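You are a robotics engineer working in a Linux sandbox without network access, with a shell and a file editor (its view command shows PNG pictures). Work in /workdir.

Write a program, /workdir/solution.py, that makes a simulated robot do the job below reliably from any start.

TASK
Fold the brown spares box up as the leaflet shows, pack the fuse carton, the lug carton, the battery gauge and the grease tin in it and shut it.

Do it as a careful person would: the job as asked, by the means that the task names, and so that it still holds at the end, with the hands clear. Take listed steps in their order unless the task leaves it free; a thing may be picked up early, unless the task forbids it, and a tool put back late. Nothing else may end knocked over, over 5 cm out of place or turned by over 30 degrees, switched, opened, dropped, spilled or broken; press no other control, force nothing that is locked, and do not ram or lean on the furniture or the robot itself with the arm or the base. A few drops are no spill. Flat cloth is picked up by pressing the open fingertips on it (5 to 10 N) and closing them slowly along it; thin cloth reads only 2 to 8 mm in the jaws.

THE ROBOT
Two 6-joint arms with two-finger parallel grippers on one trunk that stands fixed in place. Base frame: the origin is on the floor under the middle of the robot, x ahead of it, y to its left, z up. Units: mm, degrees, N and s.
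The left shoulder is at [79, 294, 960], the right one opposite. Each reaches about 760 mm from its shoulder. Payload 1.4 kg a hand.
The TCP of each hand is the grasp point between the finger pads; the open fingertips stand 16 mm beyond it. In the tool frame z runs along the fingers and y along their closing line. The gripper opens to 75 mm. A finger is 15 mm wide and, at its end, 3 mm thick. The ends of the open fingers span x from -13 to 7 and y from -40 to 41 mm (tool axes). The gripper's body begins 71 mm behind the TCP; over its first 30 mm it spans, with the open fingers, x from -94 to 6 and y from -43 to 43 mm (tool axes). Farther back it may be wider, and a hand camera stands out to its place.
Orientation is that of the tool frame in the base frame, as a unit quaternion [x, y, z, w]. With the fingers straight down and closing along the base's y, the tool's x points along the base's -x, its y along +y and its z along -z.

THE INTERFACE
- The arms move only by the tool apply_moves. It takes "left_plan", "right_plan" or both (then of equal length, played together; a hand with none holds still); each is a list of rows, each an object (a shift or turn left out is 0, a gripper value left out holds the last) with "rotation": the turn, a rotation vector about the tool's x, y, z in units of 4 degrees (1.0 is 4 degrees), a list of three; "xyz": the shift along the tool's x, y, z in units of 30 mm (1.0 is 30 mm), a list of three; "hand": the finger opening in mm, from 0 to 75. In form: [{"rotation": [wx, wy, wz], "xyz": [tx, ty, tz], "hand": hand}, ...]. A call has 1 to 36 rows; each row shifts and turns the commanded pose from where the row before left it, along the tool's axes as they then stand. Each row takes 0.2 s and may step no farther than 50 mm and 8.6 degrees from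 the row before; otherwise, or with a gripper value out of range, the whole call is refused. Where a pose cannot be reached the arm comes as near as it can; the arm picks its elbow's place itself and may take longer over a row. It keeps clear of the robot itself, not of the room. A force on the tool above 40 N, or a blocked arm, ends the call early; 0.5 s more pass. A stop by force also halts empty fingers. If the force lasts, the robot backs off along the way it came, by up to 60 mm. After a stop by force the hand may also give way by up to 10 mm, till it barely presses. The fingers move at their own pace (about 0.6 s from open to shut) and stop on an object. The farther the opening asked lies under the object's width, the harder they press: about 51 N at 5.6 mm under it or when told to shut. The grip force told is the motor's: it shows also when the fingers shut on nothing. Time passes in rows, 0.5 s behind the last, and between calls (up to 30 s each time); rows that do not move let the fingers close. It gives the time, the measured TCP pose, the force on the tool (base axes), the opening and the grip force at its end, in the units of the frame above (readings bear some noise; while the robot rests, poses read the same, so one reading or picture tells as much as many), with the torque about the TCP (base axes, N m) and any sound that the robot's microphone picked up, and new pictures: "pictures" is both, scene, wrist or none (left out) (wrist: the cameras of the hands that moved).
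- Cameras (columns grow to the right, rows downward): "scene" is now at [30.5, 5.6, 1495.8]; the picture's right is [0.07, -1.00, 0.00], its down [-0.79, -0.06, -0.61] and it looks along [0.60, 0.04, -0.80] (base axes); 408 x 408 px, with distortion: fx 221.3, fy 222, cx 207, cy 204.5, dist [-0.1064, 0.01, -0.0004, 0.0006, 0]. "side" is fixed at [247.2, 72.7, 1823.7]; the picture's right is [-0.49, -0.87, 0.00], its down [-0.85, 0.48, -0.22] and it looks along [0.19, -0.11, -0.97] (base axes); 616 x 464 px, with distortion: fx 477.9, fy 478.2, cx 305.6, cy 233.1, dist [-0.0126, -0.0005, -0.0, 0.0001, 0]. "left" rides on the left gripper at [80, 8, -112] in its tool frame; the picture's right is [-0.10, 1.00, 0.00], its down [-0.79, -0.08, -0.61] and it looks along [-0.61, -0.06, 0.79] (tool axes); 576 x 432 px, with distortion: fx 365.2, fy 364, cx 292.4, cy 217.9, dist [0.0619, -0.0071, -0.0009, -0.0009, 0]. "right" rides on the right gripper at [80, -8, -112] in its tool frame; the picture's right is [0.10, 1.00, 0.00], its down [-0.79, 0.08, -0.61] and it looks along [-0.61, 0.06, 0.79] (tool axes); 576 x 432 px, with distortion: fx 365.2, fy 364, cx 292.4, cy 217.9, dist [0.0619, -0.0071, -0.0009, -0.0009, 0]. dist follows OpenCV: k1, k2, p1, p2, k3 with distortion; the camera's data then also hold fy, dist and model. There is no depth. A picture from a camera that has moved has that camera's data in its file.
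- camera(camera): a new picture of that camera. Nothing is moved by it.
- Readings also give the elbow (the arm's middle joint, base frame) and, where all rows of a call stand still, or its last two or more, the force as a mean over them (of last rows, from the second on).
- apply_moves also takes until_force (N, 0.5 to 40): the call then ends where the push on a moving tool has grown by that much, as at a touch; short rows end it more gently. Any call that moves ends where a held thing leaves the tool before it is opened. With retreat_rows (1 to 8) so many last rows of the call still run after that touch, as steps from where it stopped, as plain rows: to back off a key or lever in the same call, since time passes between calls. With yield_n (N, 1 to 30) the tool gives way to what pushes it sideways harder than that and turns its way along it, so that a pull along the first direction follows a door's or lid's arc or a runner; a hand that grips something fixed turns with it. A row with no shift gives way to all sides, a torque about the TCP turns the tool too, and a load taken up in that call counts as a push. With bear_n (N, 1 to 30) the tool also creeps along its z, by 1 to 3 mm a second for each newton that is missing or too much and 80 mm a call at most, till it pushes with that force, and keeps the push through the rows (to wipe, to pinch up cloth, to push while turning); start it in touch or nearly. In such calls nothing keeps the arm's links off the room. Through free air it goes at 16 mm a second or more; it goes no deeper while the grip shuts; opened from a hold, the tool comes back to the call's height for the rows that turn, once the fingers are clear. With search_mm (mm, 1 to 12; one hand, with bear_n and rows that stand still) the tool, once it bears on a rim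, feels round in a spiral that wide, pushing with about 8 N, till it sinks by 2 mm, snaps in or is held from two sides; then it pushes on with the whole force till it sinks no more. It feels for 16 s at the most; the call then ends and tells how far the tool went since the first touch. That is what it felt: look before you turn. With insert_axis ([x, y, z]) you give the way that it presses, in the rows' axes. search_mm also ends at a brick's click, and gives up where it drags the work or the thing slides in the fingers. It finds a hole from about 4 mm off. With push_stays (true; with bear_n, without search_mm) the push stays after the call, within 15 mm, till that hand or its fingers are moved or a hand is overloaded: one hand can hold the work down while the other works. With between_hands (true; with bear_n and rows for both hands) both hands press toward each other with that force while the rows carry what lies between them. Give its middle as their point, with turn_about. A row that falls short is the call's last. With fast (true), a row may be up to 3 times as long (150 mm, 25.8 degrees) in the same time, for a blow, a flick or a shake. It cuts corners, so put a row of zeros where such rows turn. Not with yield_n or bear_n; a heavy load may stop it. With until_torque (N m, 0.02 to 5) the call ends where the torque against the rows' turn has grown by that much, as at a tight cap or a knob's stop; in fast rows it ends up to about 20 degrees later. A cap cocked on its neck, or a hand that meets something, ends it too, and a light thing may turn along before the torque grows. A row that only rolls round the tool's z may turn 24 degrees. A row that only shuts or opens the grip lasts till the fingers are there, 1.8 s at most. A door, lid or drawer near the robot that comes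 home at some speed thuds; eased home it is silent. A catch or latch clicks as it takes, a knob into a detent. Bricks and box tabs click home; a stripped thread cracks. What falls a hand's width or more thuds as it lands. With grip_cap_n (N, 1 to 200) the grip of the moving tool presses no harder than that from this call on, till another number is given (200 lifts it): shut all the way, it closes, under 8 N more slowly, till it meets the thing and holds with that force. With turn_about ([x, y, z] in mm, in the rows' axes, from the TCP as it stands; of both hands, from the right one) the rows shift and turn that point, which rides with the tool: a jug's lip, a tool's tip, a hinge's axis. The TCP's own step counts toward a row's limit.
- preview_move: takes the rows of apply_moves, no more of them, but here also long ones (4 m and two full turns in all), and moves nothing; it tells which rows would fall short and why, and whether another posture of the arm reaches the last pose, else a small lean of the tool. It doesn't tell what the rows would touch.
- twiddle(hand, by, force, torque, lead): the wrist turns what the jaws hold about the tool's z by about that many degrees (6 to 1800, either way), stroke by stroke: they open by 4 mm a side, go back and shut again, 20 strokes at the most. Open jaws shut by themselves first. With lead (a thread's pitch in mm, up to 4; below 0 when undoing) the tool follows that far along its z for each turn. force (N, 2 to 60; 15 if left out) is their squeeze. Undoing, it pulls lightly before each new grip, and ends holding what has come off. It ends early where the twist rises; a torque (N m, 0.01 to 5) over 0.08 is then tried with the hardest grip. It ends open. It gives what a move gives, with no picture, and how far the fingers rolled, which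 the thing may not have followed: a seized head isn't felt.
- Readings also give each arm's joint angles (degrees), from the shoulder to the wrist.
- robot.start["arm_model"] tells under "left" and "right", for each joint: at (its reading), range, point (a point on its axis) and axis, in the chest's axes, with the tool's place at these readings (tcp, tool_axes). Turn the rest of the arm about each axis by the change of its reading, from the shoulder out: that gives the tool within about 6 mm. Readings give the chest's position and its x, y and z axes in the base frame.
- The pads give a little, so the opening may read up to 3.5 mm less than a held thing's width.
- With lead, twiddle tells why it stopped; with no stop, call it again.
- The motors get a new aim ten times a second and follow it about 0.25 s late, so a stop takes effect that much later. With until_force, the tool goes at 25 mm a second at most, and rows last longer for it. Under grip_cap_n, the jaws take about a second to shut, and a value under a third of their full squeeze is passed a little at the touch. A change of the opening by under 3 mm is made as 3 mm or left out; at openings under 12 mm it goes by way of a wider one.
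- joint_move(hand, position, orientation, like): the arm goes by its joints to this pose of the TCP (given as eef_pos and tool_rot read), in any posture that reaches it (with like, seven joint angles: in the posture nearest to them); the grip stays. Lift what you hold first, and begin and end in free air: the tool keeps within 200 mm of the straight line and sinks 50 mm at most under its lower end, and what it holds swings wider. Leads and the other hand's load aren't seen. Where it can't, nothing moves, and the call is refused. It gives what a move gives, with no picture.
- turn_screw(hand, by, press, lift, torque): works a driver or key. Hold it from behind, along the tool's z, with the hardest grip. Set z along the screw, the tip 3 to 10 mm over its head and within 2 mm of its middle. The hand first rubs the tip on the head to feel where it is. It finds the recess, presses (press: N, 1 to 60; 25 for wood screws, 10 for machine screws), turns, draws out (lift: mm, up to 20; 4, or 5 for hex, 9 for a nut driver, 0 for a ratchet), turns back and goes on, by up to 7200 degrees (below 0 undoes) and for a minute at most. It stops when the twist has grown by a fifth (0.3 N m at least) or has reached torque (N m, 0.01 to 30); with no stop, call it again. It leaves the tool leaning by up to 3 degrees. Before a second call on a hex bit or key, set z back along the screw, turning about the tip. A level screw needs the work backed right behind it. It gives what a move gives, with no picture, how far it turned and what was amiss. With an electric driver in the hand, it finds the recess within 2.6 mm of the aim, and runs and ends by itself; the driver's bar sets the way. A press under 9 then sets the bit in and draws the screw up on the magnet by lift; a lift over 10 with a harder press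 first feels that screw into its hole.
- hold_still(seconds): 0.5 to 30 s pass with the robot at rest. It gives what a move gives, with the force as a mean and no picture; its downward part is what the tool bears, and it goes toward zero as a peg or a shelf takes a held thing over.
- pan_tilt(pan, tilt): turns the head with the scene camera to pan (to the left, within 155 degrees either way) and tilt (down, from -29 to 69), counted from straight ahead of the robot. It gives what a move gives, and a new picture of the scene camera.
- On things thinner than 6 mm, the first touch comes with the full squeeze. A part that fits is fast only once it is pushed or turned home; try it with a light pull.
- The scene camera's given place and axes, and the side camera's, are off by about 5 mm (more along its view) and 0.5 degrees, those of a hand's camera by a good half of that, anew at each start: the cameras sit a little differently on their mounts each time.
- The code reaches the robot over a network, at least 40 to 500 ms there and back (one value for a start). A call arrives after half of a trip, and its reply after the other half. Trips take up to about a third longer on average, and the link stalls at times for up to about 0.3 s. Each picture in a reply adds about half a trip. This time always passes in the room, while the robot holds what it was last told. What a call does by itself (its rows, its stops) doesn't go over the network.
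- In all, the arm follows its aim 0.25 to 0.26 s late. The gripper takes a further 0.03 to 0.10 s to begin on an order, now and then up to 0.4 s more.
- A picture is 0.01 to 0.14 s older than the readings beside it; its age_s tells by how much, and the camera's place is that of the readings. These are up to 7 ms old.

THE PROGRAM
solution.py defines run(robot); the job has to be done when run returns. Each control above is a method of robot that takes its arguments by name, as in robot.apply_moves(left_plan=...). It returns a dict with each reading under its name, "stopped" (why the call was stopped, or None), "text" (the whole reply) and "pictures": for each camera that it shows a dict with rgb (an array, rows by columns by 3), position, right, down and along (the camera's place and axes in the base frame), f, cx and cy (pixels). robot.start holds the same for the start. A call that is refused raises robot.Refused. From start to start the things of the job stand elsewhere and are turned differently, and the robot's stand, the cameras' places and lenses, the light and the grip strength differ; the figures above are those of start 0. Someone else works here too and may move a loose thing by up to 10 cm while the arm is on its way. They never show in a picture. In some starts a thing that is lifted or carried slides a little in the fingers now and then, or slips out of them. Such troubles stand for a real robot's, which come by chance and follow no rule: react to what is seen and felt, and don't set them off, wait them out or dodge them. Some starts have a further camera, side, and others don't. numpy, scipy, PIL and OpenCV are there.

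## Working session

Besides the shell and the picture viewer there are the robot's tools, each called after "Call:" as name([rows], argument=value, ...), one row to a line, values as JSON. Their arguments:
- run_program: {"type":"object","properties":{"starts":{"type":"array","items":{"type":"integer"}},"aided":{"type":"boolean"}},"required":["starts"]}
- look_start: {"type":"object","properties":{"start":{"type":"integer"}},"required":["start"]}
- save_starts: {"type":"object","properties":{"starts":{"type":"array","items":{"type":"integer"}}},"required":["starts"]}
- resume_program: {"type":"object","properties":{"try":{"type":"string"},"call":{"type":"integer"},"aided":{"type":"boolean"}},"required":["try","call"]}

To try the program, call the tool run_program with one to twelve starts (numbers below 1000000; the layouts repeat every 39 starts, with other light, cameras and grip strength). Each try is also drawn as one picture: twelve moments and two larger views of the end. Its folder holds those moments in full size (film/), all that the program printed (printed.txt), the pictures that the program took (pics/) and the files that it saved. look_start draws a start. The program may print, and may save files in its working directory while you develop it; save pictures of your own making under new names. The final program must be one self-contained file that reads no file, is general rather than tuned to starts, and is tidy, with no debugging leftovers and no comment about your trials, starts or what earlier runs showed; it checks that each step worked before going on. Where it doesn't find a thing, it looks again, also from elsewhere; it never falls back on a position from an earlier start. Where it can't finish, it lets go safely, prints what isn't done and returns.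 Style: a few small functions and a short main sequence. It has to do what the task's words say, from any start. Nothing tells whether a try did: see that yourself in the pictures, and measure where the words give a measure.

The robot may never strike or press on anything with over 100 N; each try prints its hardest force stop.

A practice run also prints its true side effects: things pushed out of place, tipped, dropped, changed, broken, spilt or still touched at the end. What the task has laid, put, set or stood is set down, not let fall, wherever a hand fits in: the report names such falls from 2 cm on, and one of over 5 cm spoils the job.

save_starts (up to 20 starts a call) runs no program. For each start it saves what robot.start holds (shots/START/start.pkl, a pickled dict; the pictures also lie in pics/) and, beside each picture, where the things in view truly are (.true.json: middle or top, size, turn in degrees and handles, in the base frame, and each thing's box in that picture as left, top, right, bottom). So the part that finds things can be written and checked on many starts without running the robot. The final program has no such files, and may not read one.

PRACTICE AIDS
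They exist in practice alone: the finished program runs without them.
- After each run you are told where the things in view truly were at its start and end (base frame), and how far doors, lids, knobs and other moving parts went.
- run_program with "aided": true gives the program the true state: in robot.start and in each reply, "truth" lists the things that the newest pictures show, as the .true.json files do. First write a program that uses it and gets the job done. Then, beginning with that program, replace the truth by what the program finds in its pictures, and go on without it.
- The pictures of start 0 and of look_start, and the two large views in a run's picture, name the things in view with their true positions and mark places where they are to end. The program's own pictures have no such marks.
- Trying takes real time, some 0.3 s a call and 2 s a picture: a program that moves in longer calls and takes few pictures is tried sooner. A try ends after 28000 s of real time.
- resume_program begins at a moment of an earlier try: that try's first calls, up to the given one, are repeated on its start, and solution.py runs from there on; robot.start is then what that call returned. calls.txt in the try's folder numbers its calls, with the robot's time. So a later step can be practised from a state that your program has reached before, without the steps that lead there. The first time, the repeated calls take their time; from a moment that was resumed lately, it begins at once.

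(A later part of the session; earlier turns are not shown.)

```bash
cd /workdir && cat src/a_geom.py src/b_arm.py src/c_box.py
```

```text
import itertools
import re
from contextlib import suppress
from copy import copy
from functools import partial

import cv2
import numpy as np
from scipy.optimize import least_squares
from scipy.spatial.transform import Rotation

# ---------------------------------------------------------------- geometry

TABLE = 740.0
EX, EY, EZ = np.eye(3)
ZERO = np.zeros(3)
DOWN = np.diag([-1.0, 1.0, -1.0])


class Trouble(Exception):
    """A step that could not be done."""


def vec(*v):
    return np.array(v, float)


def norm(v):
    return np.sqrt(dot(v, v))


def unit(v):
    return v / (norm(v)[..., None] + 1e-12)


def dot(a, b):
    return np.einsum('...i,...i->...', a, b)


def cross(a, b):
    return a[..., (1, 2, 0)] * b[..., (2, 0, 1)] - a[..., (2, 0, 1)] * b[..., (1, 2, 0)]


def apply(R, v):
    return dot(R, np.asarray(v)[..., None, :])


def least(*values):
    return np.min(np.broadcast_arrays(*values), axis=0)


def sind(a):
    return np.sin(np.radians(a))


def cosd(a):
    return np.cos(np.radians(a))


def wrap(angle):
    return (angle + 180) % 360 - 180


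def turned(w):
    """Rotation matrix of a rotation vector in degrees."""
    w = np.radians(np.asarray(w, float))
    if w.ndim == 1:
        return cv2.Rodrigues(w)[0]
    return Rotation.from_rotvec(w.reshape(-1, 3)).as_matrix().reshape(w.shape + (3,))


def turn_of(R):
    return np.degrees(Rotation.from_matrix(R).as_rotvec())


def frame(z, x):
    z = unit(np.asarray(z, float))
    x = unit(x - np.dot(x, z) * z)
    return np.c_[x, cross(z, x), z]


# ---------------------------------------------------------------- arm model
# Joints: yaw, shoulder, elbow, wrist pitch, wrist yaw, roll (degrees, alike for both arms).
# These functions also take whole arrays of poses.

UPPER, FORE, CRANK = 263.9, 252.2, 13.8
LOWEST, HIGHEST = vec(-110, -60, 22, -88, -88, -118), vec(110, 118, 172, 88, 88, 118)
STIFFNESS = np.radians(vec(80, 80, 80, 10, 10, 10))
FRICTION = vec(.25, .83, .58, .43, .47, .4)
MASSES = np.triu(np.tile(vec(0, 1.47, .98, .47, .4, .65), (6, 1)))


def chain(root, q):
    """TCP place and axes, and each joint's place and axis."""
    yaw, lift, elbow, pitch, swing, roll = (q[..., i, None] for i in range(6))
    out, n = cosd(yaw) * EX + sind(yaw) * EY, cosd(yaw) * EY - sind(yaw) * EX
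    upper, fore, d = (sind(a) * out + cosd(a) * EZ for a in (lift, lift + elbow - CRANK, lift + elbow + pitch))
    points = root + np.stack([0 * d, 20 * out, UPPER * upper, FORE * fore, 74 * d, 0 * d], -2).cumsum(-2)
    z, x0 = cosd(swing) * d + sind(swing) * n, cross(n, d)
    x = cosd(roll) * x0 + sind(roll) * cross(z, x0)
    return (points[..., 4, :] + 166 * z + 44.5 * x, np.stack([x, cross(z, x), z], -1), points,
            np.stack([EZ + 0 * n, n, n, n, -x0, z], -2))


def joints(root, p, R):
    """Joint angles for a TCP pose; out of reach, the elbow's angle goes on below its limit."""
    x, z = R[..., 0], R[..., 2]
    w = p - 44.5 * x - 166 * z - root
    out = unit(w * (1, 1, 0))
    n = cross(EZ, out)
    d = unit(z - dot(z, n)[..., None] * n)
    r, h, x0 = dot(w - 74 * d, out) - 20, w[..., 2] - 74 * d[..., 2], cross(n, d)
    bend = (r * r + h * h - UPPER ** 2 - FORE ** 2) / (2 * UPPER * FORE)
    elbow = np.arccos(np.clip(bend, -1, 1)) - np.clip(bend - 1, 0, 1)
    lift = np.arctan2(r, h) - np.arctan2(FORE * np.sin(elbow), UPPER + FORE * np.cos(elbow))
    pitch = np.arctan2(dot(d, out), d[..., 2]) % (2 * np.pi)
    q = [np.arctan2(out[..., 1], out[..., 0]), lift, elbow, pitch - lift - elbow,
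         np.arcsin(np.clip(dot(z, n), -1, 1)), np.arctan2(dot(x, cross(z, x0)), dot(x, x0))]
    return np.degrees(np.stack(q, -1)) + vec(0, 0, CRANK, -CRANK, 0, 0)


def joint_margin(q):
    return (np.minimum(q - LOWEST, HIGHEST - q) * vec(1, 1, .6, 1, 1, 1)).min(-1)


def weight_torque(links):
    _, R, P, axes = links
    centres = np.concatenate([P[..., :1, :], (P[..., 1:4, :] + P[..., 2:5, :]) / 2,
                              P[..., 4:, :] + vec(10, 75)[:, None] * R[..., None, :, 2]], -2)
    return 9.81e-3 * cross(MASSES @ centres - MASSES.sum(1)[:, None] * P, axes)[..., 2]


def finger_balls():
    """One finger as balls (x, y outward from its pad, z, radius) in the tool frame."""
    balls = []
    for z, x0, x1, thick in ((13, -2, 3, 3), (0, -10, 3, 5), (-15, -19, 2, 8), (-32, -32, 0, 13),
                             (-48, -52, -2, 18), (-64, -84, -4, 22)):
        for x in np.linspace(x0, x1, max(2, int((x1 - x0) / 12) + 1)):
            r = thick * (1 - .6 * (x1 - x) / (x1 - x0 + 20)) / 2
            balls.append((x, r, z, r + 1))
    return np.array(balls)


FINGERS = np.vstack([finger_balls(), finger_balls() * vec(1, -1, 1, 1)])
PALM = np.array([(x, y, -82, 15) for x in (-82, -57, -32, -7) for y in (-32, 0, 32)]
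                + [(-44.5, 0, z, 31) for z in (-110, -135, -160)]
                + [(80, 0, -112, 22), (50, 0, -114, 9), (25, 0, -115, 9), (0, 0, -116, 9), (-85, 0, -112, 20)])
HAND = np.vstack([FINGERS, PALM])
HAND_OUTLINE = np.array([(3, 2, 13, 3), (3, -2, 13, 3), (-82, 32, -82, 15), (-82, -32, -82, 15), (-7, 32, -82, 15),
                         (-7, -32, -82, 15), (80, 0, -112, 22)])


def with_radii(centres, radii):
    return np.concatenate([centres, np.broadcast_to(radii, centres.shape[:-1])[..., None]], -1)


def hand_balls(p, R, opening, hand=HAND):
    spread = (np.sign(hand[:, 1]) * (hand[:, 2] > -70))[:, None] * EY * np.asarray(opening)[..., None, None] / 2
    return with_radii(p[..., None, :] + (hand[:, :3] + spread) @ np.swapaxes(R, -1, -2), hand[:, 3])


def arm_balls(links, opening, hand=HAND):
    """The hand, wrist and forearm as balls (x, y, z, radius)."""
    p, R, P, axes = links
    elbow, pitch, swing, m = P[..., 2, :], P[..., 3, :], P[..., 4, :], axes[..., 4, :]
    rest = [swing, swing + 40 * m, swing + 55 * m, pitch + 35 * m + (swing - pitch) / 3]
    rest += [pitch + (elbow - pitch) * t for t in ((0, .2, .4, .6, .8, 1) if hand is HAND else (0,))]
    radii = ([33, 33, 32, 28] + [38] * 6)[:len(rest)]
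    return np.concatenate([hand_balls(p, R, opening, hand), with_radii(np.stack(rest, -2), radii)], -2)


def gap(balls, others):
    """How far each set of balls keeps from one other set."""
    a, b = balls[..., :3], others.reshape(-1, 4)
    far = np.sqrt(np.abs(dot(a, a)[..., None] + dot(b[:, :3], b[:, :3]) - 2 * a @ b[:, :3].T))
    return ((far - b[:, 3]).min(-1, initial=999) - balls[..., 3]).min(-1)


def trunk_gap(balls):
    ahead, over = np.maximum(balls[..., 0] - 160, 0), np.maximum(abs(balls[..., 2] - 875) - 25, 0)
    return (np.hypot(ahead, over) - balls[..., 3]).min(-1)
# ---------------------------------------------------------------- arm control

TIP = vec(3, 0, 16)
FLEX = vec(0, .06, .2, .26, .25, .25)
BACKLASH = vec(.13, .07, .02, .05, .04, .07)
ROOTS = {'left': vec(60, 300, 960), 'right': vec(60, -300, 960)}
PARKED = {'left': vec(26, 1, 92, 79, -28, 64), 'right': vec(-26, 1, 92, 79, 28, -64)}
STILL = dict(xyz=[0, 0, 0])


class Step:
    """A true tool pose with its opening, and the force and moment (N m) that the tool is to exert there."""

    def __init__(self, p, R, opening, force=ZERO, moment=ZERO):
        self.p, self.R, self.opening, self.force, self.moment = self.parts = p, R, opening, force, moment

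    def __getitem__(self, index):
        return Step(*(part[index] for part in self.parts))

    def tip(self, finger=0):
        """The end of one finger (-1 or 1 along the tool's y), or the middle between them."""
        return self.p + self.R @ (TIP + finger * (self.opening / 2 + HALF) * EY)

    def but(self, shift=ZERO, opening=None):
        """The step without its load, shifted or opened otherwise."""
        return Step(self.p + shift, self.R, self.opening if opening is None else opening)

    def back(self, distance):
        """The step without its load, drawn back along the fingers."""
        return self.but(-distance * self.R[..., 2])

    def pushing(self, force, at=None, moment=ZERO):
        lever = ((self.tip() if at is None else at) - self.p) / 1000
        return Step(self.p, self.R, self.opening, self.force + force, self.moment + moment + cross(lever, force))


def stack(steps):
    return Step(*(np.array(part, float) for part in zip(*(step.parts for step in steps))))


def with_tip(point, R, opening, finger=0):
    return Step(point - Step(ZERO, R, opening).tip(finger), R, opening)


class Arm:
    """One arm, driven in true poses: its joint offsets, give and friction are allowed for."""

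    def __init__(self, robot, side):
        self.robot, self.side, self.root = robot, side, ROOTS[side]
        self.offset, self.flex, self.mount = np.zeros(6), FLEX.copy(), np.zeros(6)
        self.droop, self.slack, self.clicked = np.zeros(6), np.zeros(6), False
        self.home = Step(*chain(self.root, PARKED[side])[:2], 75)
        self.parked = self.balls(self.home, HAND_OUTLINE)[2:]
        self.read(robot.start)
        self.rebase()
        self.told, self.grip, self.gains = min(self.width, 75.0), 0, 1
        view = View(robot.start['pictures'][side])
        self.camera = self.R.T @ view.R, self.R.T @ (view.t - self.p)

    def read(self, reply):
        self.reply, self.p = reply, np.array(reply[self.side + '_eef_pos'])
        self.R = Rotation.from_quat(reply[self.side + '_tool_rot']).as_matrix()
        self.width = reply[self.side + '_gripper_width']
        self.clicked |= 'click' in reply['text']
        self.q = joints(ROOTS[self.side], self.p, self.R)

    def rebase(self):
        """Carry on from the measured pose, as the robot does after a stop."""
        self.sent, self.aim, self.wish, self.torque = (self.p, self.R), self.q, self.q, np.zeros(6)
        self.step = self.pose()

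    def joint_error(self, q, torque, slack):
        load = weight_torque(chain(ZERO, q)) - .55 * torque
        return self.offset + self.flex * load + .07 * np.tanh(load / .1) - BACKLASH * slack

    def pose(self):
        return Step(*chain(self.root, self.q + self.joint_error(self.q, self.torque, self.slack))[:2], self.width)

    def angles(self, step):
        return joints(self.root, step.p, step.R)

    def load(self, step):
        p, _, points, axes = chain(self.root, self.angles(step))
        return dot(axes, cross(p[..., None, :] - points, step.force[..., None, :]) / 1000 + step.moment[..., None, :])

    def aims(self, step):
        """The joint angles that the motors are told for a step."""
        q, torque = self.angles(step), self.load(step)
        return q - self.joint_error(q, torque, 0) + torque / STIFFNESS

    def balls(self, step, hand=HAND):
        return arm_balls(chain(self.root, self.angles(step)), step.opening, hand)

    def aimed_balls(self, step):
        """Where the robot believes that it is sending the arm."""
        return arm_balls(chain(ROOTS[self.side], self.aims(step)), step.opening)

    def rows(self, q, torque, opening, fast):
        """Rows that bring the true joint angles to q while the joints exert this torque."""
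        wish = q - self.joint_error(q, torque, 0)
        aim = wish + torque / STIFFNESS
        self.slack = np.clip(self.slack + (aim - self.aim) / .1, -1, 1)
        self.aim, self.torque, self.wish = aim, torque, wish + BACKLASH * self.slack
        told = np.clip(aim + (FRICTION + BACKLASH) * self.slack - self.droop, LOWEST + .5, HIGHEST - .5)
        (p0, R0), (p, R) = self.sent, chain(ROOTS[self.side], told)[:2]
        self.sent, w = (p, R), turn_of(R0.T @ R)
        if self.grip:
            self.told = 0.0
        elif abs(opening - self.told) >= 3.05:
            self.told = float(np.clip(opening, 0, 75))
        n = int(max(norm(p - p0) / 48, norm(w) / 8.4) / (3 if fast else 1)) + 1
        return [dict(xyz=((R0 @ turned(w * i / n)).T @ (p - p0) / n / 30).tolist(), rotation=(w / n / 4).tolist(),
                     hand=self.told) for i in range(n)]

    def plan(self, step, pace):
        """Rows along a straight line to a step; pace is in mm a row."""
        a, self.step, rows = self.step, step, []
        w, t0, t1 = turn_of(step.R @ a.R.T), self.torque, self.load(step)
        n = int(max(norm(step.tip() - a.tip()), 4.5 * norm(w), 3 * abs(t1 - t0).max()) / pace) + 1
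        for s in np.arange(1, n + 1) / n:
            between = with_tip(a.tip() + s * (step.tip() - a.tip()), turned(s * w) @ a.R, 0)
            rows += self.rows(self.angles(between), t0 + s * (t1 - t0), a.opening + s * (step.opening - a.opening), pace > 48)
        return rows

    def go(self, *steps, pace=12):
        play({self: steps}, pace)

    def wait(self, rows=4):
        self.go(*[self.step] * rows)


def send(plans, fast=False):
    """Play rows for one or both arms and let them come to rest; gives the row at which card left the jaws, if any."""
    robot, count = next(iter(plans)).robot, max(map(len, plans.values())) + 2
    for i in range(0, count, 36):
        n = min(36, count - i)
        rows = {arm.side + '_plan': (r[i:i + n] + [STILL] * n)[:n] for arm, r in plans.items()}
        try:
            reply = robot.apply_moves(pictures='none', grip_cap_n=max(arm.grip for arm in plans) or 200, fast=fast, **rows)
            ended = reply['stopped'] or 'out of reach' in reply['text'] and 'out of reach'
        except robot.Refused as refusal:
            reply, ended = robot.hold_still(seconds=.5), str(refusal)
        for arm in next(iter(plans)).pair:
            arm.read(reply)
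            if ended:
                arm.rebase()
        slipped = ended and re.search(r'row (\d+).*left the tool', ended)
        if slipped:
            return i + int(slipped[1])
        if ended:
            raise Trouble('a move was cut short: ' + ended)


def play(paths, pace=12):
    """Move arms through their steps, in time with each other."""
    for _ in range(3):
        plans, ends = {arm: [] for arm in paths}, []
        for steps in zip(*paths.values()):
            for arm, step in zip(paths, steps):
                plans[arm] += arm.plan(step, pace)
            ends.append(max(map(len, plans.values())))
            for rows in plans.values():
                rows += [STILL] * (ends[-1] - len(rows))
        held = {other: other.step for other in arm.pair if other not in paths}
        stop = send(plans, pace > 48)
        if not stop:
            return
        for other, step in held.items():
            send({other: other.plan(step, 6)})
        paths = {arm: steps[np.searchsorted(ends[:-1], stop):] for arm, steps in paths.items()}
# ---------------------------------------------------------------- the box
# Box frame: origin on the table under the middle of the base, lid toward +y, front wall toward -y.

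HALF = 1.5


def make_panels():
    """name: (parent, hinge point, hinge axis, outline when flat)"""
    def both(*pts):
        return list(pts) + [(-x, y) for x, y in pts[::-1]]
    panels = {'base': (None, (0, 0), (1, 0), both((96.5, -76.5), (96.5, 76.5))),
              'front': ('base', (0, -76.5), (-1, 0), both((96.5, -124.7), (96.5, -76.5))),
              'top': ('front', (0, -124.7), (-1, 0), both((92.9, -131.4), (92.9, -124.7))),
              'inner': ('top', (0, -131.4), (-1, 0), both((90, -178), (92.8, -131.4))),
              'back': ('base', (0, 76.5), (1, 0), both((96, 76.5), (96, 124.6))),
              'lid': ('back', (0, 124.6), (1, 0), both((92, 124.6), (92, 267.6))),
              'flap': ('lid', (0, 267.6), (1, 0), both((86, 267.6), (75, 307)))}
    for s in (1, -1):
        for name, parent, hinge, axis, outline in (
                ('side', 'base', (96.5, 0), (0, -s), [(96.5, -73.3), (144.5, -73.3), (144.5, 73.3), (96.5, 73.3)]),
                ('front ear', ('side', s), (120, -73.3), (-1, 0),
                 [(99.5, -133.5), (132, -133.5), (142.5, -115), (142.5, -73.3), (99.5, -73.3)]),
                ('back ear', ('side', s), (120, 73.3), (1, 0),
                 [(99.5, 73.3), (142.5, 73.3), (142.5, 109), (132, 127.5), (99.5, 127.5)]),
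                ('wing', 'lid', (92, 211), (0, -s),
                 [(92, 130.5), (103.5, 135.5), (115, 146), (124.3, 160.8), (131, 176), (131, 246), (92, 260)])):
            panels[name, s] = (parent, (s * hinge[0], hinge[1]), axis, [(s * x, y) for x, y in outline[::s]])
    return {name: (parent, vec(*hinge, HALF), vec(*axis, 0), np.array([(x, y, HALF) for x, y in outline]))
            for name, (parent, hinge, axis, outline) in panels.items()}


PANELS = make_panels()
AREAS = {name: cv2.contourArea(panel[3][:, :2].astype(np.float32)) for name, panel in PANELS.items()}


def lineage(name):
    """A panel and those that it hangs on."""
    return [name] + lineage(PANELS[name][0]) if name else []


def title(name):
    return name if isinstance(name, str) else ('right ' if name[1] > 0 else 'left ') + name[0]


def make_edges(step=4):
    """Points along the panels' edges (panel number, place, way out), and the lines that bound each panel."""
    found, bounds = [], np.tile(vec(0, 0, -1), (len(PANELS), 7, 1))
    for k, (name, (_, _, _, outline)) in enumerate(PANELS.items()):
        for i, (a, b) in enumerate(zip(outline, np.roll(outline, -1, 0))):
            out, n = unit(cross(b - a, EZ)), max(1, int((norm(b - a) - 3) / step))
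            bounds[k, i] = *out[:2], -out @ a
            for p in a + unit(b - a) * (1.5 + (np.arange(n)[:, None] + .5) / n * (norm(b - a) - 3)):
                tab = abs(abs(p[0]) - 52.5) if name == 'inner' and i == 3 else 99
                if not 15.5 < tab < 19.5:
                    found.append((k, *(p + out * 2.7 * (tab < 16)), *out))
    for s in (1, -1):
        for x in np.arange(37, 70, step):
            found += [(0, s * x, -73.5, HALF, 0, 1, 0), (0, s * x, -68.5, HALF, 0, -1, 0)]
        found += [(0, s * 34, -71, HALF, s, 0, 0), (0, s * 72, -71, HALF, -s, 0, 0)]
    found = np.array(found)
    return found[:, 0].astype(int), found[:, 1:4], found[:, 4:], bounds


EDGE_PANEL, EDGE_AT, EDGE_OUT, BOUNDS = make_edges()


class Box:
    """Where the box lies and how far each crease is folded (degrees)."""

    def __init__(self, x, y, yaw, angles=()):
        self.x, self.y, self.yaw = self.place = x, y, yaw
        self.t, self.R = vec(x, y, TABLE), turned(yaw * EZ)
        self.angles = {**dict.fromkeys(PANELS, 0), **dict(angles)}
        self.frames = {None: (self.R, self.t)}
        for name, (parent, hinge, axis, _) in PANELS.items():
            Q, (R, t) = turned(axis * self.angles[name]), self.frames[parent]
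            self.frames[name] = (R @ Q, t + R @ (hinge - Q @ hinge))
        del self.frames[None]
        self.turns, self.shifts = map(np.array, zip(*self.frames.values()))

    def moved(self, x, y, yaw):
        return Box(x, y, yaw, self.angles)

    def bent(self, angles):
        return Box(*self.place, {**self.angles, **angles})

    def at(self, x, y, z=0, panel='base'):
        """Where a point of the flat blank now is."""
        R, t = self.frames[panel]
        return t + R @ vec(x, y, z)

    def spots(self, places):
        """Points on top of the base, or of what lies on it."""
        return np.array([self.at(*place) + 2 * HALF * EZ for place in places])

    def way(self, x, y, z=0, panel='base'):
        return self.frames[panel][0] @ vec(x, y, z)

    def outline(self, name):
        R, t = self.frames[name]
        return PANELS[name][3] @ R.T + t

    def flat(self):
        """The panels that lie on the table."""
        return [name for name in PANELS if self.outline(name)[:, 2].max() < TABLE + 9]

    def handles(self):
        """The sides that stand high enough to be taken by their faces."""
        return [('side', s) for s in (1, -1) if self.angles['side', s] >= 35]

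    def corners(self):
        return np.vstack([self.outline(name) for name in PANELS])

    def edges(self):
        R = self.turns[EDGE_PANEL]
        return apply(R, EDGE_AT) + self.shifts[EDGE_PANEL], apply(R, EDGE_OUT), R[:, :, 2]

    def beyond(self, eye, points):
        """How far behind each point the line of sight first meets card."""
        origin, rays = (eye - self.shifts)[:, None] @ self.turns, unit(points - eye) @ self.turns
        far = (HALF - origin[..., 2]) / (rays[..., 2] + 1e-12)
        hit = (origin + far[..., None] * rays) * (1, 1, 0) + EZ
        inside = ((BOUNDS @ hit.swapaxes(1, 2)).max(1) < 0) & (far > 0)
        inside[0] &= (abs(abs(hit[0, :, 0]) - 53) > 19) | (abs(hit[0, :, 1] + 71) > 2.5)
        return np.where(inside, far, np.inf).min(0) - norm(points - eye)

    def contours(self, eye, table_edge=-np.inf):
        """Which edge points are seen against the table, and which against the floor or other card."""
        P, out, _ = self.edges()
        behind = np.minimum(self.beyond(eye, P + 2 * out), self.beyond(eye, P + 4 * out))
        shown = (self.beyond(eye, P - 2 * out) > -2) & (behind > 8)
        on_table = eye[0] + (P[:, 0] - eye[0]) * (eye[2] - TABLE) / (eye[2] - P[:, 2]) > table_edge
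        return shown & (behind == np.inf) & on_table, shown & ((behind < np.inf) | ~on_table)

    def gap(self, balls, skip=()):
        """How far each set of balls (x, y, z, radius) keeps from the card."""
        found = np.full(balls.shape[:-2], 999.)
        for name, (R, t) in self.frames.items():
            if name not in skip:
                outline, flat = PANELS[name][3], (balls[..., :3] - t) @ R
                far = norm(flat - flat.clip(outline.min(0), outline.max(0)))
                found = np.minimum(found, (far - balls[..., 3]).min(-1, initial=999) - HALF)
        return found
```

```bash
cd /workdir && cat src/d_see.py src/e_find.py
```

```text
# ---------------------------------------------------------------- pictures

SEEN_TIP = vec(5.7, 2, 16)


def sample(image, uv):
    """The image at these pixel places; not a number outside it."""
    if not uv.size:
        return np.zeros(uv.shape[:-1])
    flat = uv.astype(np.float32).reshape(-1, uv.shape[-2], 2)
    parts = [cv2.remap(image, u[..., 0], u[..., 1], cv2.INTER_LINEAR, borderMode=cv2.BORDER_CONSTANT,
                       borderValue=(np.nan,) * 4) for u in np.array_split(flat, len(flat) // 30000 + 1)]
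    return np.concatenate(parts).reshape(uv.shape[:-1] + image.shape[2:])


def shoot(robot, camera):
    return robot.camera(camera=camera)['pictures'][camera]


class View:
    """A picture with its lens and its camera's pose (R, t) in the base frame."""
    table_edge = -np.inf

    def __init__(self, picture, gains=1):
        self.f = vec(picture['f'], picture.get('fy', picture['f']))
        self.c = vec(picture['cx'], picture['cy'])
        self.dist = vec(*picture.get('dist', [0] * 5))
        u, _, v = np.linalg.svd(np.array([picture['right'], picture['down'], picture['along']], float).T)
        self.R, self.t = u @ v, vec(*picture['position'])
        self.rgb = cv2.GaussianBlur((picture['rgb'] * gains).astype(np.float32), (0, 0), .7)
        self.brown = (self.rgb[..., 0] - self.rgb[..., 2]) / (self.rgb.sum(2) + 30)
        self.shade = np.log(self.rgb.sum(2) + 30)

    def lens(self, Y):
        z = np.maximum(Y[..., 2], 1)
        x, y = Y[..., 0] / z, Y[..., 1] / z
        r2 = np.minimum(x * x + y * y, 2.5)
        k1, k2, p1, p2, k3 = self.dist
        g = 1 + r2 * (k1 + r2 * (k2 + r2 * k3))
        return np.stack([x * g + 2 * p1 * x * y + p2 * (r2 + 2 * x * x),
                         y * g + p1 * (r2 + 2 * y * y) + 2 * p2 * x * y], -1) * self.f + self.c

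    def pixels(self, X):
        return self.lens((X - self.t) @ self.R)

    def rays(self, uv):
        K = np.array([[self.f[0], 0, self.c[0]], [0, self.f[1], self.c[1]], [0, 0, 1]])
        n = cv2.undistortPointsIter(np.array(uv, float).reshape(-1, 1, 2), K, self.dist, None, None, (3, 30, 1e-9))
        return np.c_[n[:, 0], np.ones(len(n))] @ self.R.T

    def on_level(self, uv, z):
        rays = self.rays(uv)
        return self.t + rays * ((z - self.t[2]) / rays[:, 2:])

    def hide(self, balls):
        """Blank out what these balls cover."""
        depth, mask = (balls[:, :3] - self.t) @ self.R[:, 2], np.zeros(self.brown.shape, np.uint8)
        for (u, v), r, z in zip(self.pixels(balls[:, :3]), balls[:, 3], depth):
            if z > 40:
                cv2.circle(mask, (int(u), int(v)), int((1.2 * r + 10) * self.f[0] / z), 1, -1)
        self.rgb[mask > 0] = self.brown[mask > 0] = np.nan


class HandView(View):
    """A new picture of an arm's own camera, with the fingers masked."""

    def __init__(self, arm):
        super().__init__(shoot(arm.robot, arm.side), arm.gains)
        R = self.R @ arm.camera[0].T
        self.q = joints(ROOTS[arm.side], self.t - R @ arm.camera[1], R)
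        self.arm, self.torque, self.slack, self.width = arm, arm.torque, arm.slack, arm.width
        self.place()
        R, t = self.mounted()
        hand = np.zeros(self.brown.shape, np.uint8)
        finger = np.array([(8, -2, 18), (8, 5, 18), (-12, -2, 18), (-12, 5, 18), (8, -2, -70), (8, 30, -70),
                           (-90, -2, -70), (-90, 15, -70)]) + vec(0, self.width / 2, 0)
        for part in (finger, finger * vec(1, -1, 1), np.array(list(itertools.product((8, -94), (-70, 70), (-66, -90))))):
            cv2.fillConvexPoly(hand, cv2.convexHull(self.lens((part - t) @ R).astype(np.int32)), 1)
        self.brown[cv2.dilate(hand, np.ones((9, 9), np.uint8)) > 0] = np.nan

    def mounted(self):
        return turned(self.arm.mount[3:]) @ self.arm.camera[0], self.arm.camera[1] + self.arm.mount[:3]

    def modelled(self):
        p, R = chain(self.arm.root, self.q + self.arm.joint_error(self.q, self.torque, self.slack))[:2]
        Q, t = self.mounted()
        return R @ Q, p + R @ t

    def place(self):
        self.R, self.t = self.modelled()

    def tip_pixels(self):
        R, t = self.mounted()
        tip = SEEN_TIP + vec(0, self.width / 2, 0)
        return self.lens((np.array([tip, tip * vec(1, -1, 1)]) - t) @ R)


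def rough_match(view, box, span=30, turn=8, step=3):
    """Shift and turn a view over the table until the flat blank's outline fits; gives the score."""
    xs, ys = np.arange(-220, 220, 1.5), np.arange(-260, 390, 1.5)
    grid = box.t + np.stack([*np.meshgrid(xs, ys), np.full((len(ys), len(xs)), 2.)], -1) @ box.R.T
    top = sample(view.brown, view.pixels(grid))
    top[(grid - view.t) @ view.R[:, 2] < 20] = np.nan
    top = cv2.GaussianBlur(np.nan_to_num(np.clip(top / .06, -1, 1)).astype(np.float32), (0, 0), 1)
    rim = box.contours(view.t)[0] & (EDGE_PANEL > 0)
    P, out, eye = EDGE_AT[rim][::2, :2], EDGE_OUT[rim][::2, :2], (view.t - box.t) @ box.R
    d = np.arange(-span, span + .1, step)
    shifts, tried = np.stack(np.meshgrid(d, d), -1).reshape(-1, 1, 2), []
    for a in np.arange(-turn, turn + .1, 1.5):
        Q = turned(a * EZ)[:2, :2]
        inner, outer = (sample(top, ((P + k * out - eye[:2]) @ Q.T + eye[:2] + shifts - (xs[0], ys[0])) / 1.5)
                        for k in (-3, 3))
        score = np.nansum(np.minimum(inner, -outer).clip(-.5, 1) - .5 * (-inner).clip(0, 1), 1)
        score -= .03 * np.hypot(*shifts[:, 0].T) + .1 * abs(a)
        tried.append((score.max(), a, *shifts[score.argmax(), 0]))
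    score, a, dx, dy = max(tried)
    view.R, view.t = turned(-a * EZ) @ view.R, view.t - turned(-a * EZ) @ box.way(dx, dy)
    return score


class Edges:
    """Where the box's edges are found in a view, within a reach (pixels) of where they should be."""

    def __init__(self, view, box, reach, skip=()):
        P, out, normal = box.edges()
        clear, over = box.contours(view.t, view.table_edge)
        wanted = np.array([not set(skip) & set(lineage(name)) for name in PANELS])[EDGE_PANEL]
        index = np.nonzero((clear | over) & wanted & ((P - view.t) @ view.R[:, 2] > 30))[0]
        P, out, normal, clear = P[index], out[index], normal[index], clear[index]
        face = -HALF * np.sign(dot(view.t - P, normal) * dot(view.t - P, out))[:, None]
        uv, along, outward = view.pixels(P + normal * face + np.stack([0 * out, cross(out, normal), out]))
        n = unit((along - uv)[:, ::-1] * (1, -1))
        n *= np.sign(dot(outward - uv, n))[:, None]
        s = np.arange(-reach - 3, reach + 3.1)
        brown, shade = (sample(image, uv[:, None] + s[:, None] * n[:, None]) for image in (view.brown, view.shade))
        inner, outer, s = (brown[:, :-6] + brown[:, 1:-5]) / 2, (brown[:, 6:] + brown[:, 5:-1]) / 2, s[3:-3]
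        drop = np.where(clear[:, None], (outer < .02) * (brown[:, 2:-4] - brown[:, 4:-2]) / .04,
                        abs(shade[:, 2:-4] - shade[:, 4:-2]) / .12)
        drop = np.nan_to_num(drop * (inner > .04))
        k, i = (drop * (1 - .3 * (s / reach) ** 2)).argmax(1), np.arange(len(P))
        good = (drop[i, k] > 1) & (k > 0) & (k < len(s) - 1)
        k = k.clip(1, len(s) - 2)
        a, b, c = drop[i, k - 1], drop[i, k], drop[i, k + 1]
        off = s[k] + np.clip((a - c) / (2 * (a - 2 * b + c) - 1e-9), -1, 1)
        self.view, self.index, self.face, self.n = view, index[good], face[good], n[good]
        self.seen, self.weight = (uv + off[:, None] * n)[good], np.where(clear, 1, .4)[good]
        inner, outer = inner[:, reach], outer[:, reach]
        shown = np.isfinite(inner + outer)
        self.found, self.wrong = (good & clear).sum(), (~good & ((inner < -.04) | clear & (abs(outer - .2) < .12))).sum()
        merit = np.where(good, 1 - .5 * (off / reach) ** 2, -.3 - .7 * (inner < 0) - .3 * clear * (outer > .04))
        self.score = (merit * np.where(clear, 1, .6) * norm(along - uv) * norm(P - view.t) / view.f[0])[shown].sum()

    def misfit(self, edges):
        P, _, normal = (part[self.index] for part in edges)
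        return dot(self.view.pixels(P + normal * self.face) - self.seen, self.n)


def fit_box(views, box, loose, slack, creases={}, reaches=(6, 4, 3, 3), skip=()):
    """Fit the box's place (loose: mm, degrees), some creases and the views' poses (slack) to the card's edges."""
    spread = np.r_[loose[0], loose, list(creases.values()), np.tile(np.repeat(slack, 3), len(views))]
    poses, x = [(view.R, view.t) for view in views], np.zeros(len(spread))

    def state(x):
        place, angles, moves = np.split(x * spread, (3, 3 + len(creases)))
        for view, (R, t), move in zip(views, poses, moves.reshape(-1, 6)):
            view.R, view.t = turned(move[3:]) @ R, t + move[:3]
        return Box(*(box.place + place), {**box.angles, **{n: box.angles[n] + d for n, d in zip(creases, angles)}})

    def misfit(x):
        edges = state(x).edges()
        return np.concatenate([match.misfit(edges) for match in matches])
    for reach in reaches:
        guess = state(x)
        matches = [Edges(view, guess, reach, skip) for view in views]
        r = misfit(x)
        J = np.array([(misfit(x + e / 100) - r) * 100 for e in np.eye(len(x))]).T
        for _ in range(3):
            w = .25 * np.concatenate([match.weight for match in matches]) / (1 + (4 * r / reach) ** 2)
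            H = J.T @ (J * w[:, None]) + np.eye(len(x))
            x = x - np.linalg.solve(H, J.T @ (w * r) + x)
            r = misfit(x)
    found = state(x)
    found.support, found.wrong = np.sum([(match.found, match.wrong) for match in matches], axis=0)
    found.doubt = np.linalg.inv(H) * np.outer(spread, spread)
    return found


def agrees(fit):
    return fit.wrong < 12 + .4 * fit.support


def fingertips(views):
    """Where the two open fingers end in a hand's pictures, or None."""
    image, found = np.percentile([v.rgb.max(2) for v in views], 70, axis=0).astype(np.float32), []
    for u, v in views[0].tip_pixels().astype(int) - 30:
        patch = cv2.resize(image[v:v + 60, u:u + 60], None, fx=4, fy=4, interpolation=cv2.INTER_CUBIC)
        dark = patch < (np.percentile(patch, 2) + np.median(patch[:40])) / 2
        _, labels = cv2.connectedComponents(dark.astype(np.uint8))
        low = labels[-1][labels[-1] > 0]
        ys, xs = np.nonzero(labels == np.bincount(low).argmax()) if len(low) else ([0], [0])
        end = xs[ys < min(ys) + 12] if min(ys) > 4 else [0]
        if not 8 < np.ptp(end) < 44:
            return None
        found.append((u + (end.mean() + .5) / 4 - .5, v + ys.min() / 4 - .5))
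    return np.array(found)
# ---------------------------------------------------------------- finding things in the head camera's picture

CELL = 4
GRID = np.stack(np.meshgrid(np.arange(0, 1100, CELL), np.arange(-800, 800, CELL), [TABLE], indexing='ij'), -1)[:, :, 0]


def white_balance(picture):
    """The gains that give the table its usual blue in a camera's picture."""
    view = View(picture)
    seen = sample(view.rgb, view.pixels(GRID[90:160, 70:330])).reshape(-1, 3) + 1
    tint = seen[:, 0] / seen[:, 2]
    return vec(72, 90, 111) / np.median(seen[tint <= np.nanpercentile(tint, 50)], axis=0)


class Table:
    """The table's near edge and the leaflet that stands on it."""

    def __init__(self, view):
        blue = np.nan_to_num(sample(view.brown, view.pixels(GRID[:, 75:-75])) / -.08).clip(0, 1).mean(1)
        self.edge = GRID[2 + np.argmax(blue[4:150] - blue[:146]), 0, 0] + 10
        pale, along, found = np.log(view.rgb.min(2) + 5), np.arange(-400, 600, 10), []
        xs = self.edge + np.arange(270, 560, CELL)
        for angle in np.arange(-21, 21.1, 1.5):
            R = turned(angle * EZ)
            line = xs[:, None, None] * EX + along[:, None] * R[:, 1] + TABLE * EZ
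            (p0, b0), (p1, b1), (_, b2) = ([sample(image, view.pixels(line + d * R[:, 0])) for image in (pale, view.brown)]
                                           for d in (-8, 10, 25))
            foot = np.nan_to_num(least((p1 - p0) / .7, 1.5 - abs(b1) / .07, 1.5 - abs(b2) / .07), nan=.2).clip(0, 1)
            score = cv2.blur(foot, (41, 1))
            i, j = np.unravel_index(score.argmax(), score.shape)
            found.append((score[i, j], angle, *line[i, j]))
        self.score, angle, *foot = max(found)
        self.foot, self.R = np.array(foot), turned(angle * EZ)

    def leaflet_gap(self, balls):
        behind, along, up = np.moveaxis((balls[..., :3] - self.foot) @ self.R, -1, 0)
        return (-least(behind - .35 * up, 225 - abs(along), 290 - up) - balls[..., 3]).min(-1)

    def before_leaflet(self, points):
        """Which points of the table's top no part of the leaflet covers in the picture."""
        behind, along, _ = np.moveaxis((points - self.foot) @ self.R, -1, 0)
        return (points[..., 0] > self.edge) & (points[..., 0] < self.edge + 660) & (
            (behind < 0) | (abs(along) > 225 + .45 * behind))


def free_cells(view, table, items):
    """The cells with nothing round them but bare table and these items."""
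    bare = (sample(view.brown, view.pixels(GRID)) < -.035) | (gap(with_radii(GRID, 10)[:, :, None], items) < 0)
    bare &= table.before_leaflet(GRID - 10 * EX)
    return cv2.blur(bare.astype(np.float32), (23, 23), borderType=cv2.BORDER_CONSTANT) > .985


def locate(view, table, guess, turns):
    """The box's rough place: where its outline, turned by one of these angles, best covers the brown."""
    brown = np.nan_to_num(sample(view.brown, view.pixels(GRID)) / .06 - .5).clip(-1, 1)
    brown = np.where(table.before_leaflet(GRID), brown, np.minimum(brown, 0)).astype(np.float32)
    brown, half, found = np.pad(brown, 90), 90, []
    for turn in turns:
        box, shape = guess.moved(guess.x, guess.y, guess.yaw + turn), np.zeros((2 * half + 1,) * 2, np.uint8)
        for name in PANELS:
            ray = box.outline(name) - view.t
            seen = view.t + ray * (TABLE - view.t[2]) / ray[:, 2:] - box.t
            cv2.fillConvexPoly(shape, (seen[:, 1::-1] / CELL + half).round().astype(np.int32), 1)
        pattern = 2 * shape.astype(np.float32) - cv2.dilate(shape, np.ones((9, 9), np.uint8))
        score = cv2.matchTemplate(brown, pattern, cv2.TM_CCORR) / abs(pattern).sum()
        i, j = np.unravel_index(score.argmax(), score.shape)
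        found.append((score[i, j], *GRID[i, j, :2], box.yaw))
    return guess.moved(*max(found)[1:])


def match(views, box, reach=4, skip=()):
    return sum(Edges(view, box, reach, skip).score for view in views)


def refolded(views, box, ranges):
    """The box with some creases at those angles of their ranges that match the views best."""
    turns = [(name, None) for name in ranges] + [(PANELS[name][0], name) for name in ranges if PANELS[name][0] in ranges]
    for span in (150, 30, 10)[:1 + 2 * (len(turns) > 1)]:
        for name, child in turns:
            now, (low, high) = box.angles, np.clip(ranges[name], -3 - 45 * ('ear' in title(name)), 112)
            changes = [d for d in range(-span, span + 1, 5) if low < now[name] + d < high]
            tried = [(d, box.bent({name: now[name] + d, **({child: now[child] - d} if child else {})})) for d in changes]
            box = max(tried, key=lambda option: match(views, option[1]) - .1 * abs(option[0]), default=(0, box))[1]
    return box


def settled(views, guess, skip):
    views = list(map(copy, views))
    box = fit_box(views, guess, (10, 3), (1, .2), reaches=(16, 10, 6, 4, 3), skip=skip)
    return match(views, box, 3, skip), box, views


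def find_box(views, table, guess, before):
    """The box in these views (the head's first), or None; before holds the earlier angles of the creases in doubt."""
    for span in (21, 180):
        rough = locate(views[0], table, guess, range(-span, span + 1, 3))
        _, box, seen = max((settled(views, start, before) for start in (guess, rough)), key=lambda option: option[0])
        ranges = {name: np.sort((angle, guess.angles[name])) + vec(-span, span + 14) for name, angle in before.items()}
        box = max((refolded(seen, start, ranges) for start in (box, box.bent(before))[:1 + (len(before) > 1)]),
                  key=partial(match, seen))
        limbs = {lineage(name)[-2] for name in before}
        raised = {name: angle for name, angle in box.angles.items() if abs(angle) > 3}
        box = fit_box(seen, box, (3, 1), (1, .2), {n: 3 for n in {**raised, **before} if limbs & set(lineage(n))})
        if agrees(box):
            return box
        before = {**{name: guess.angles[name] for name in raised}, **before}
```

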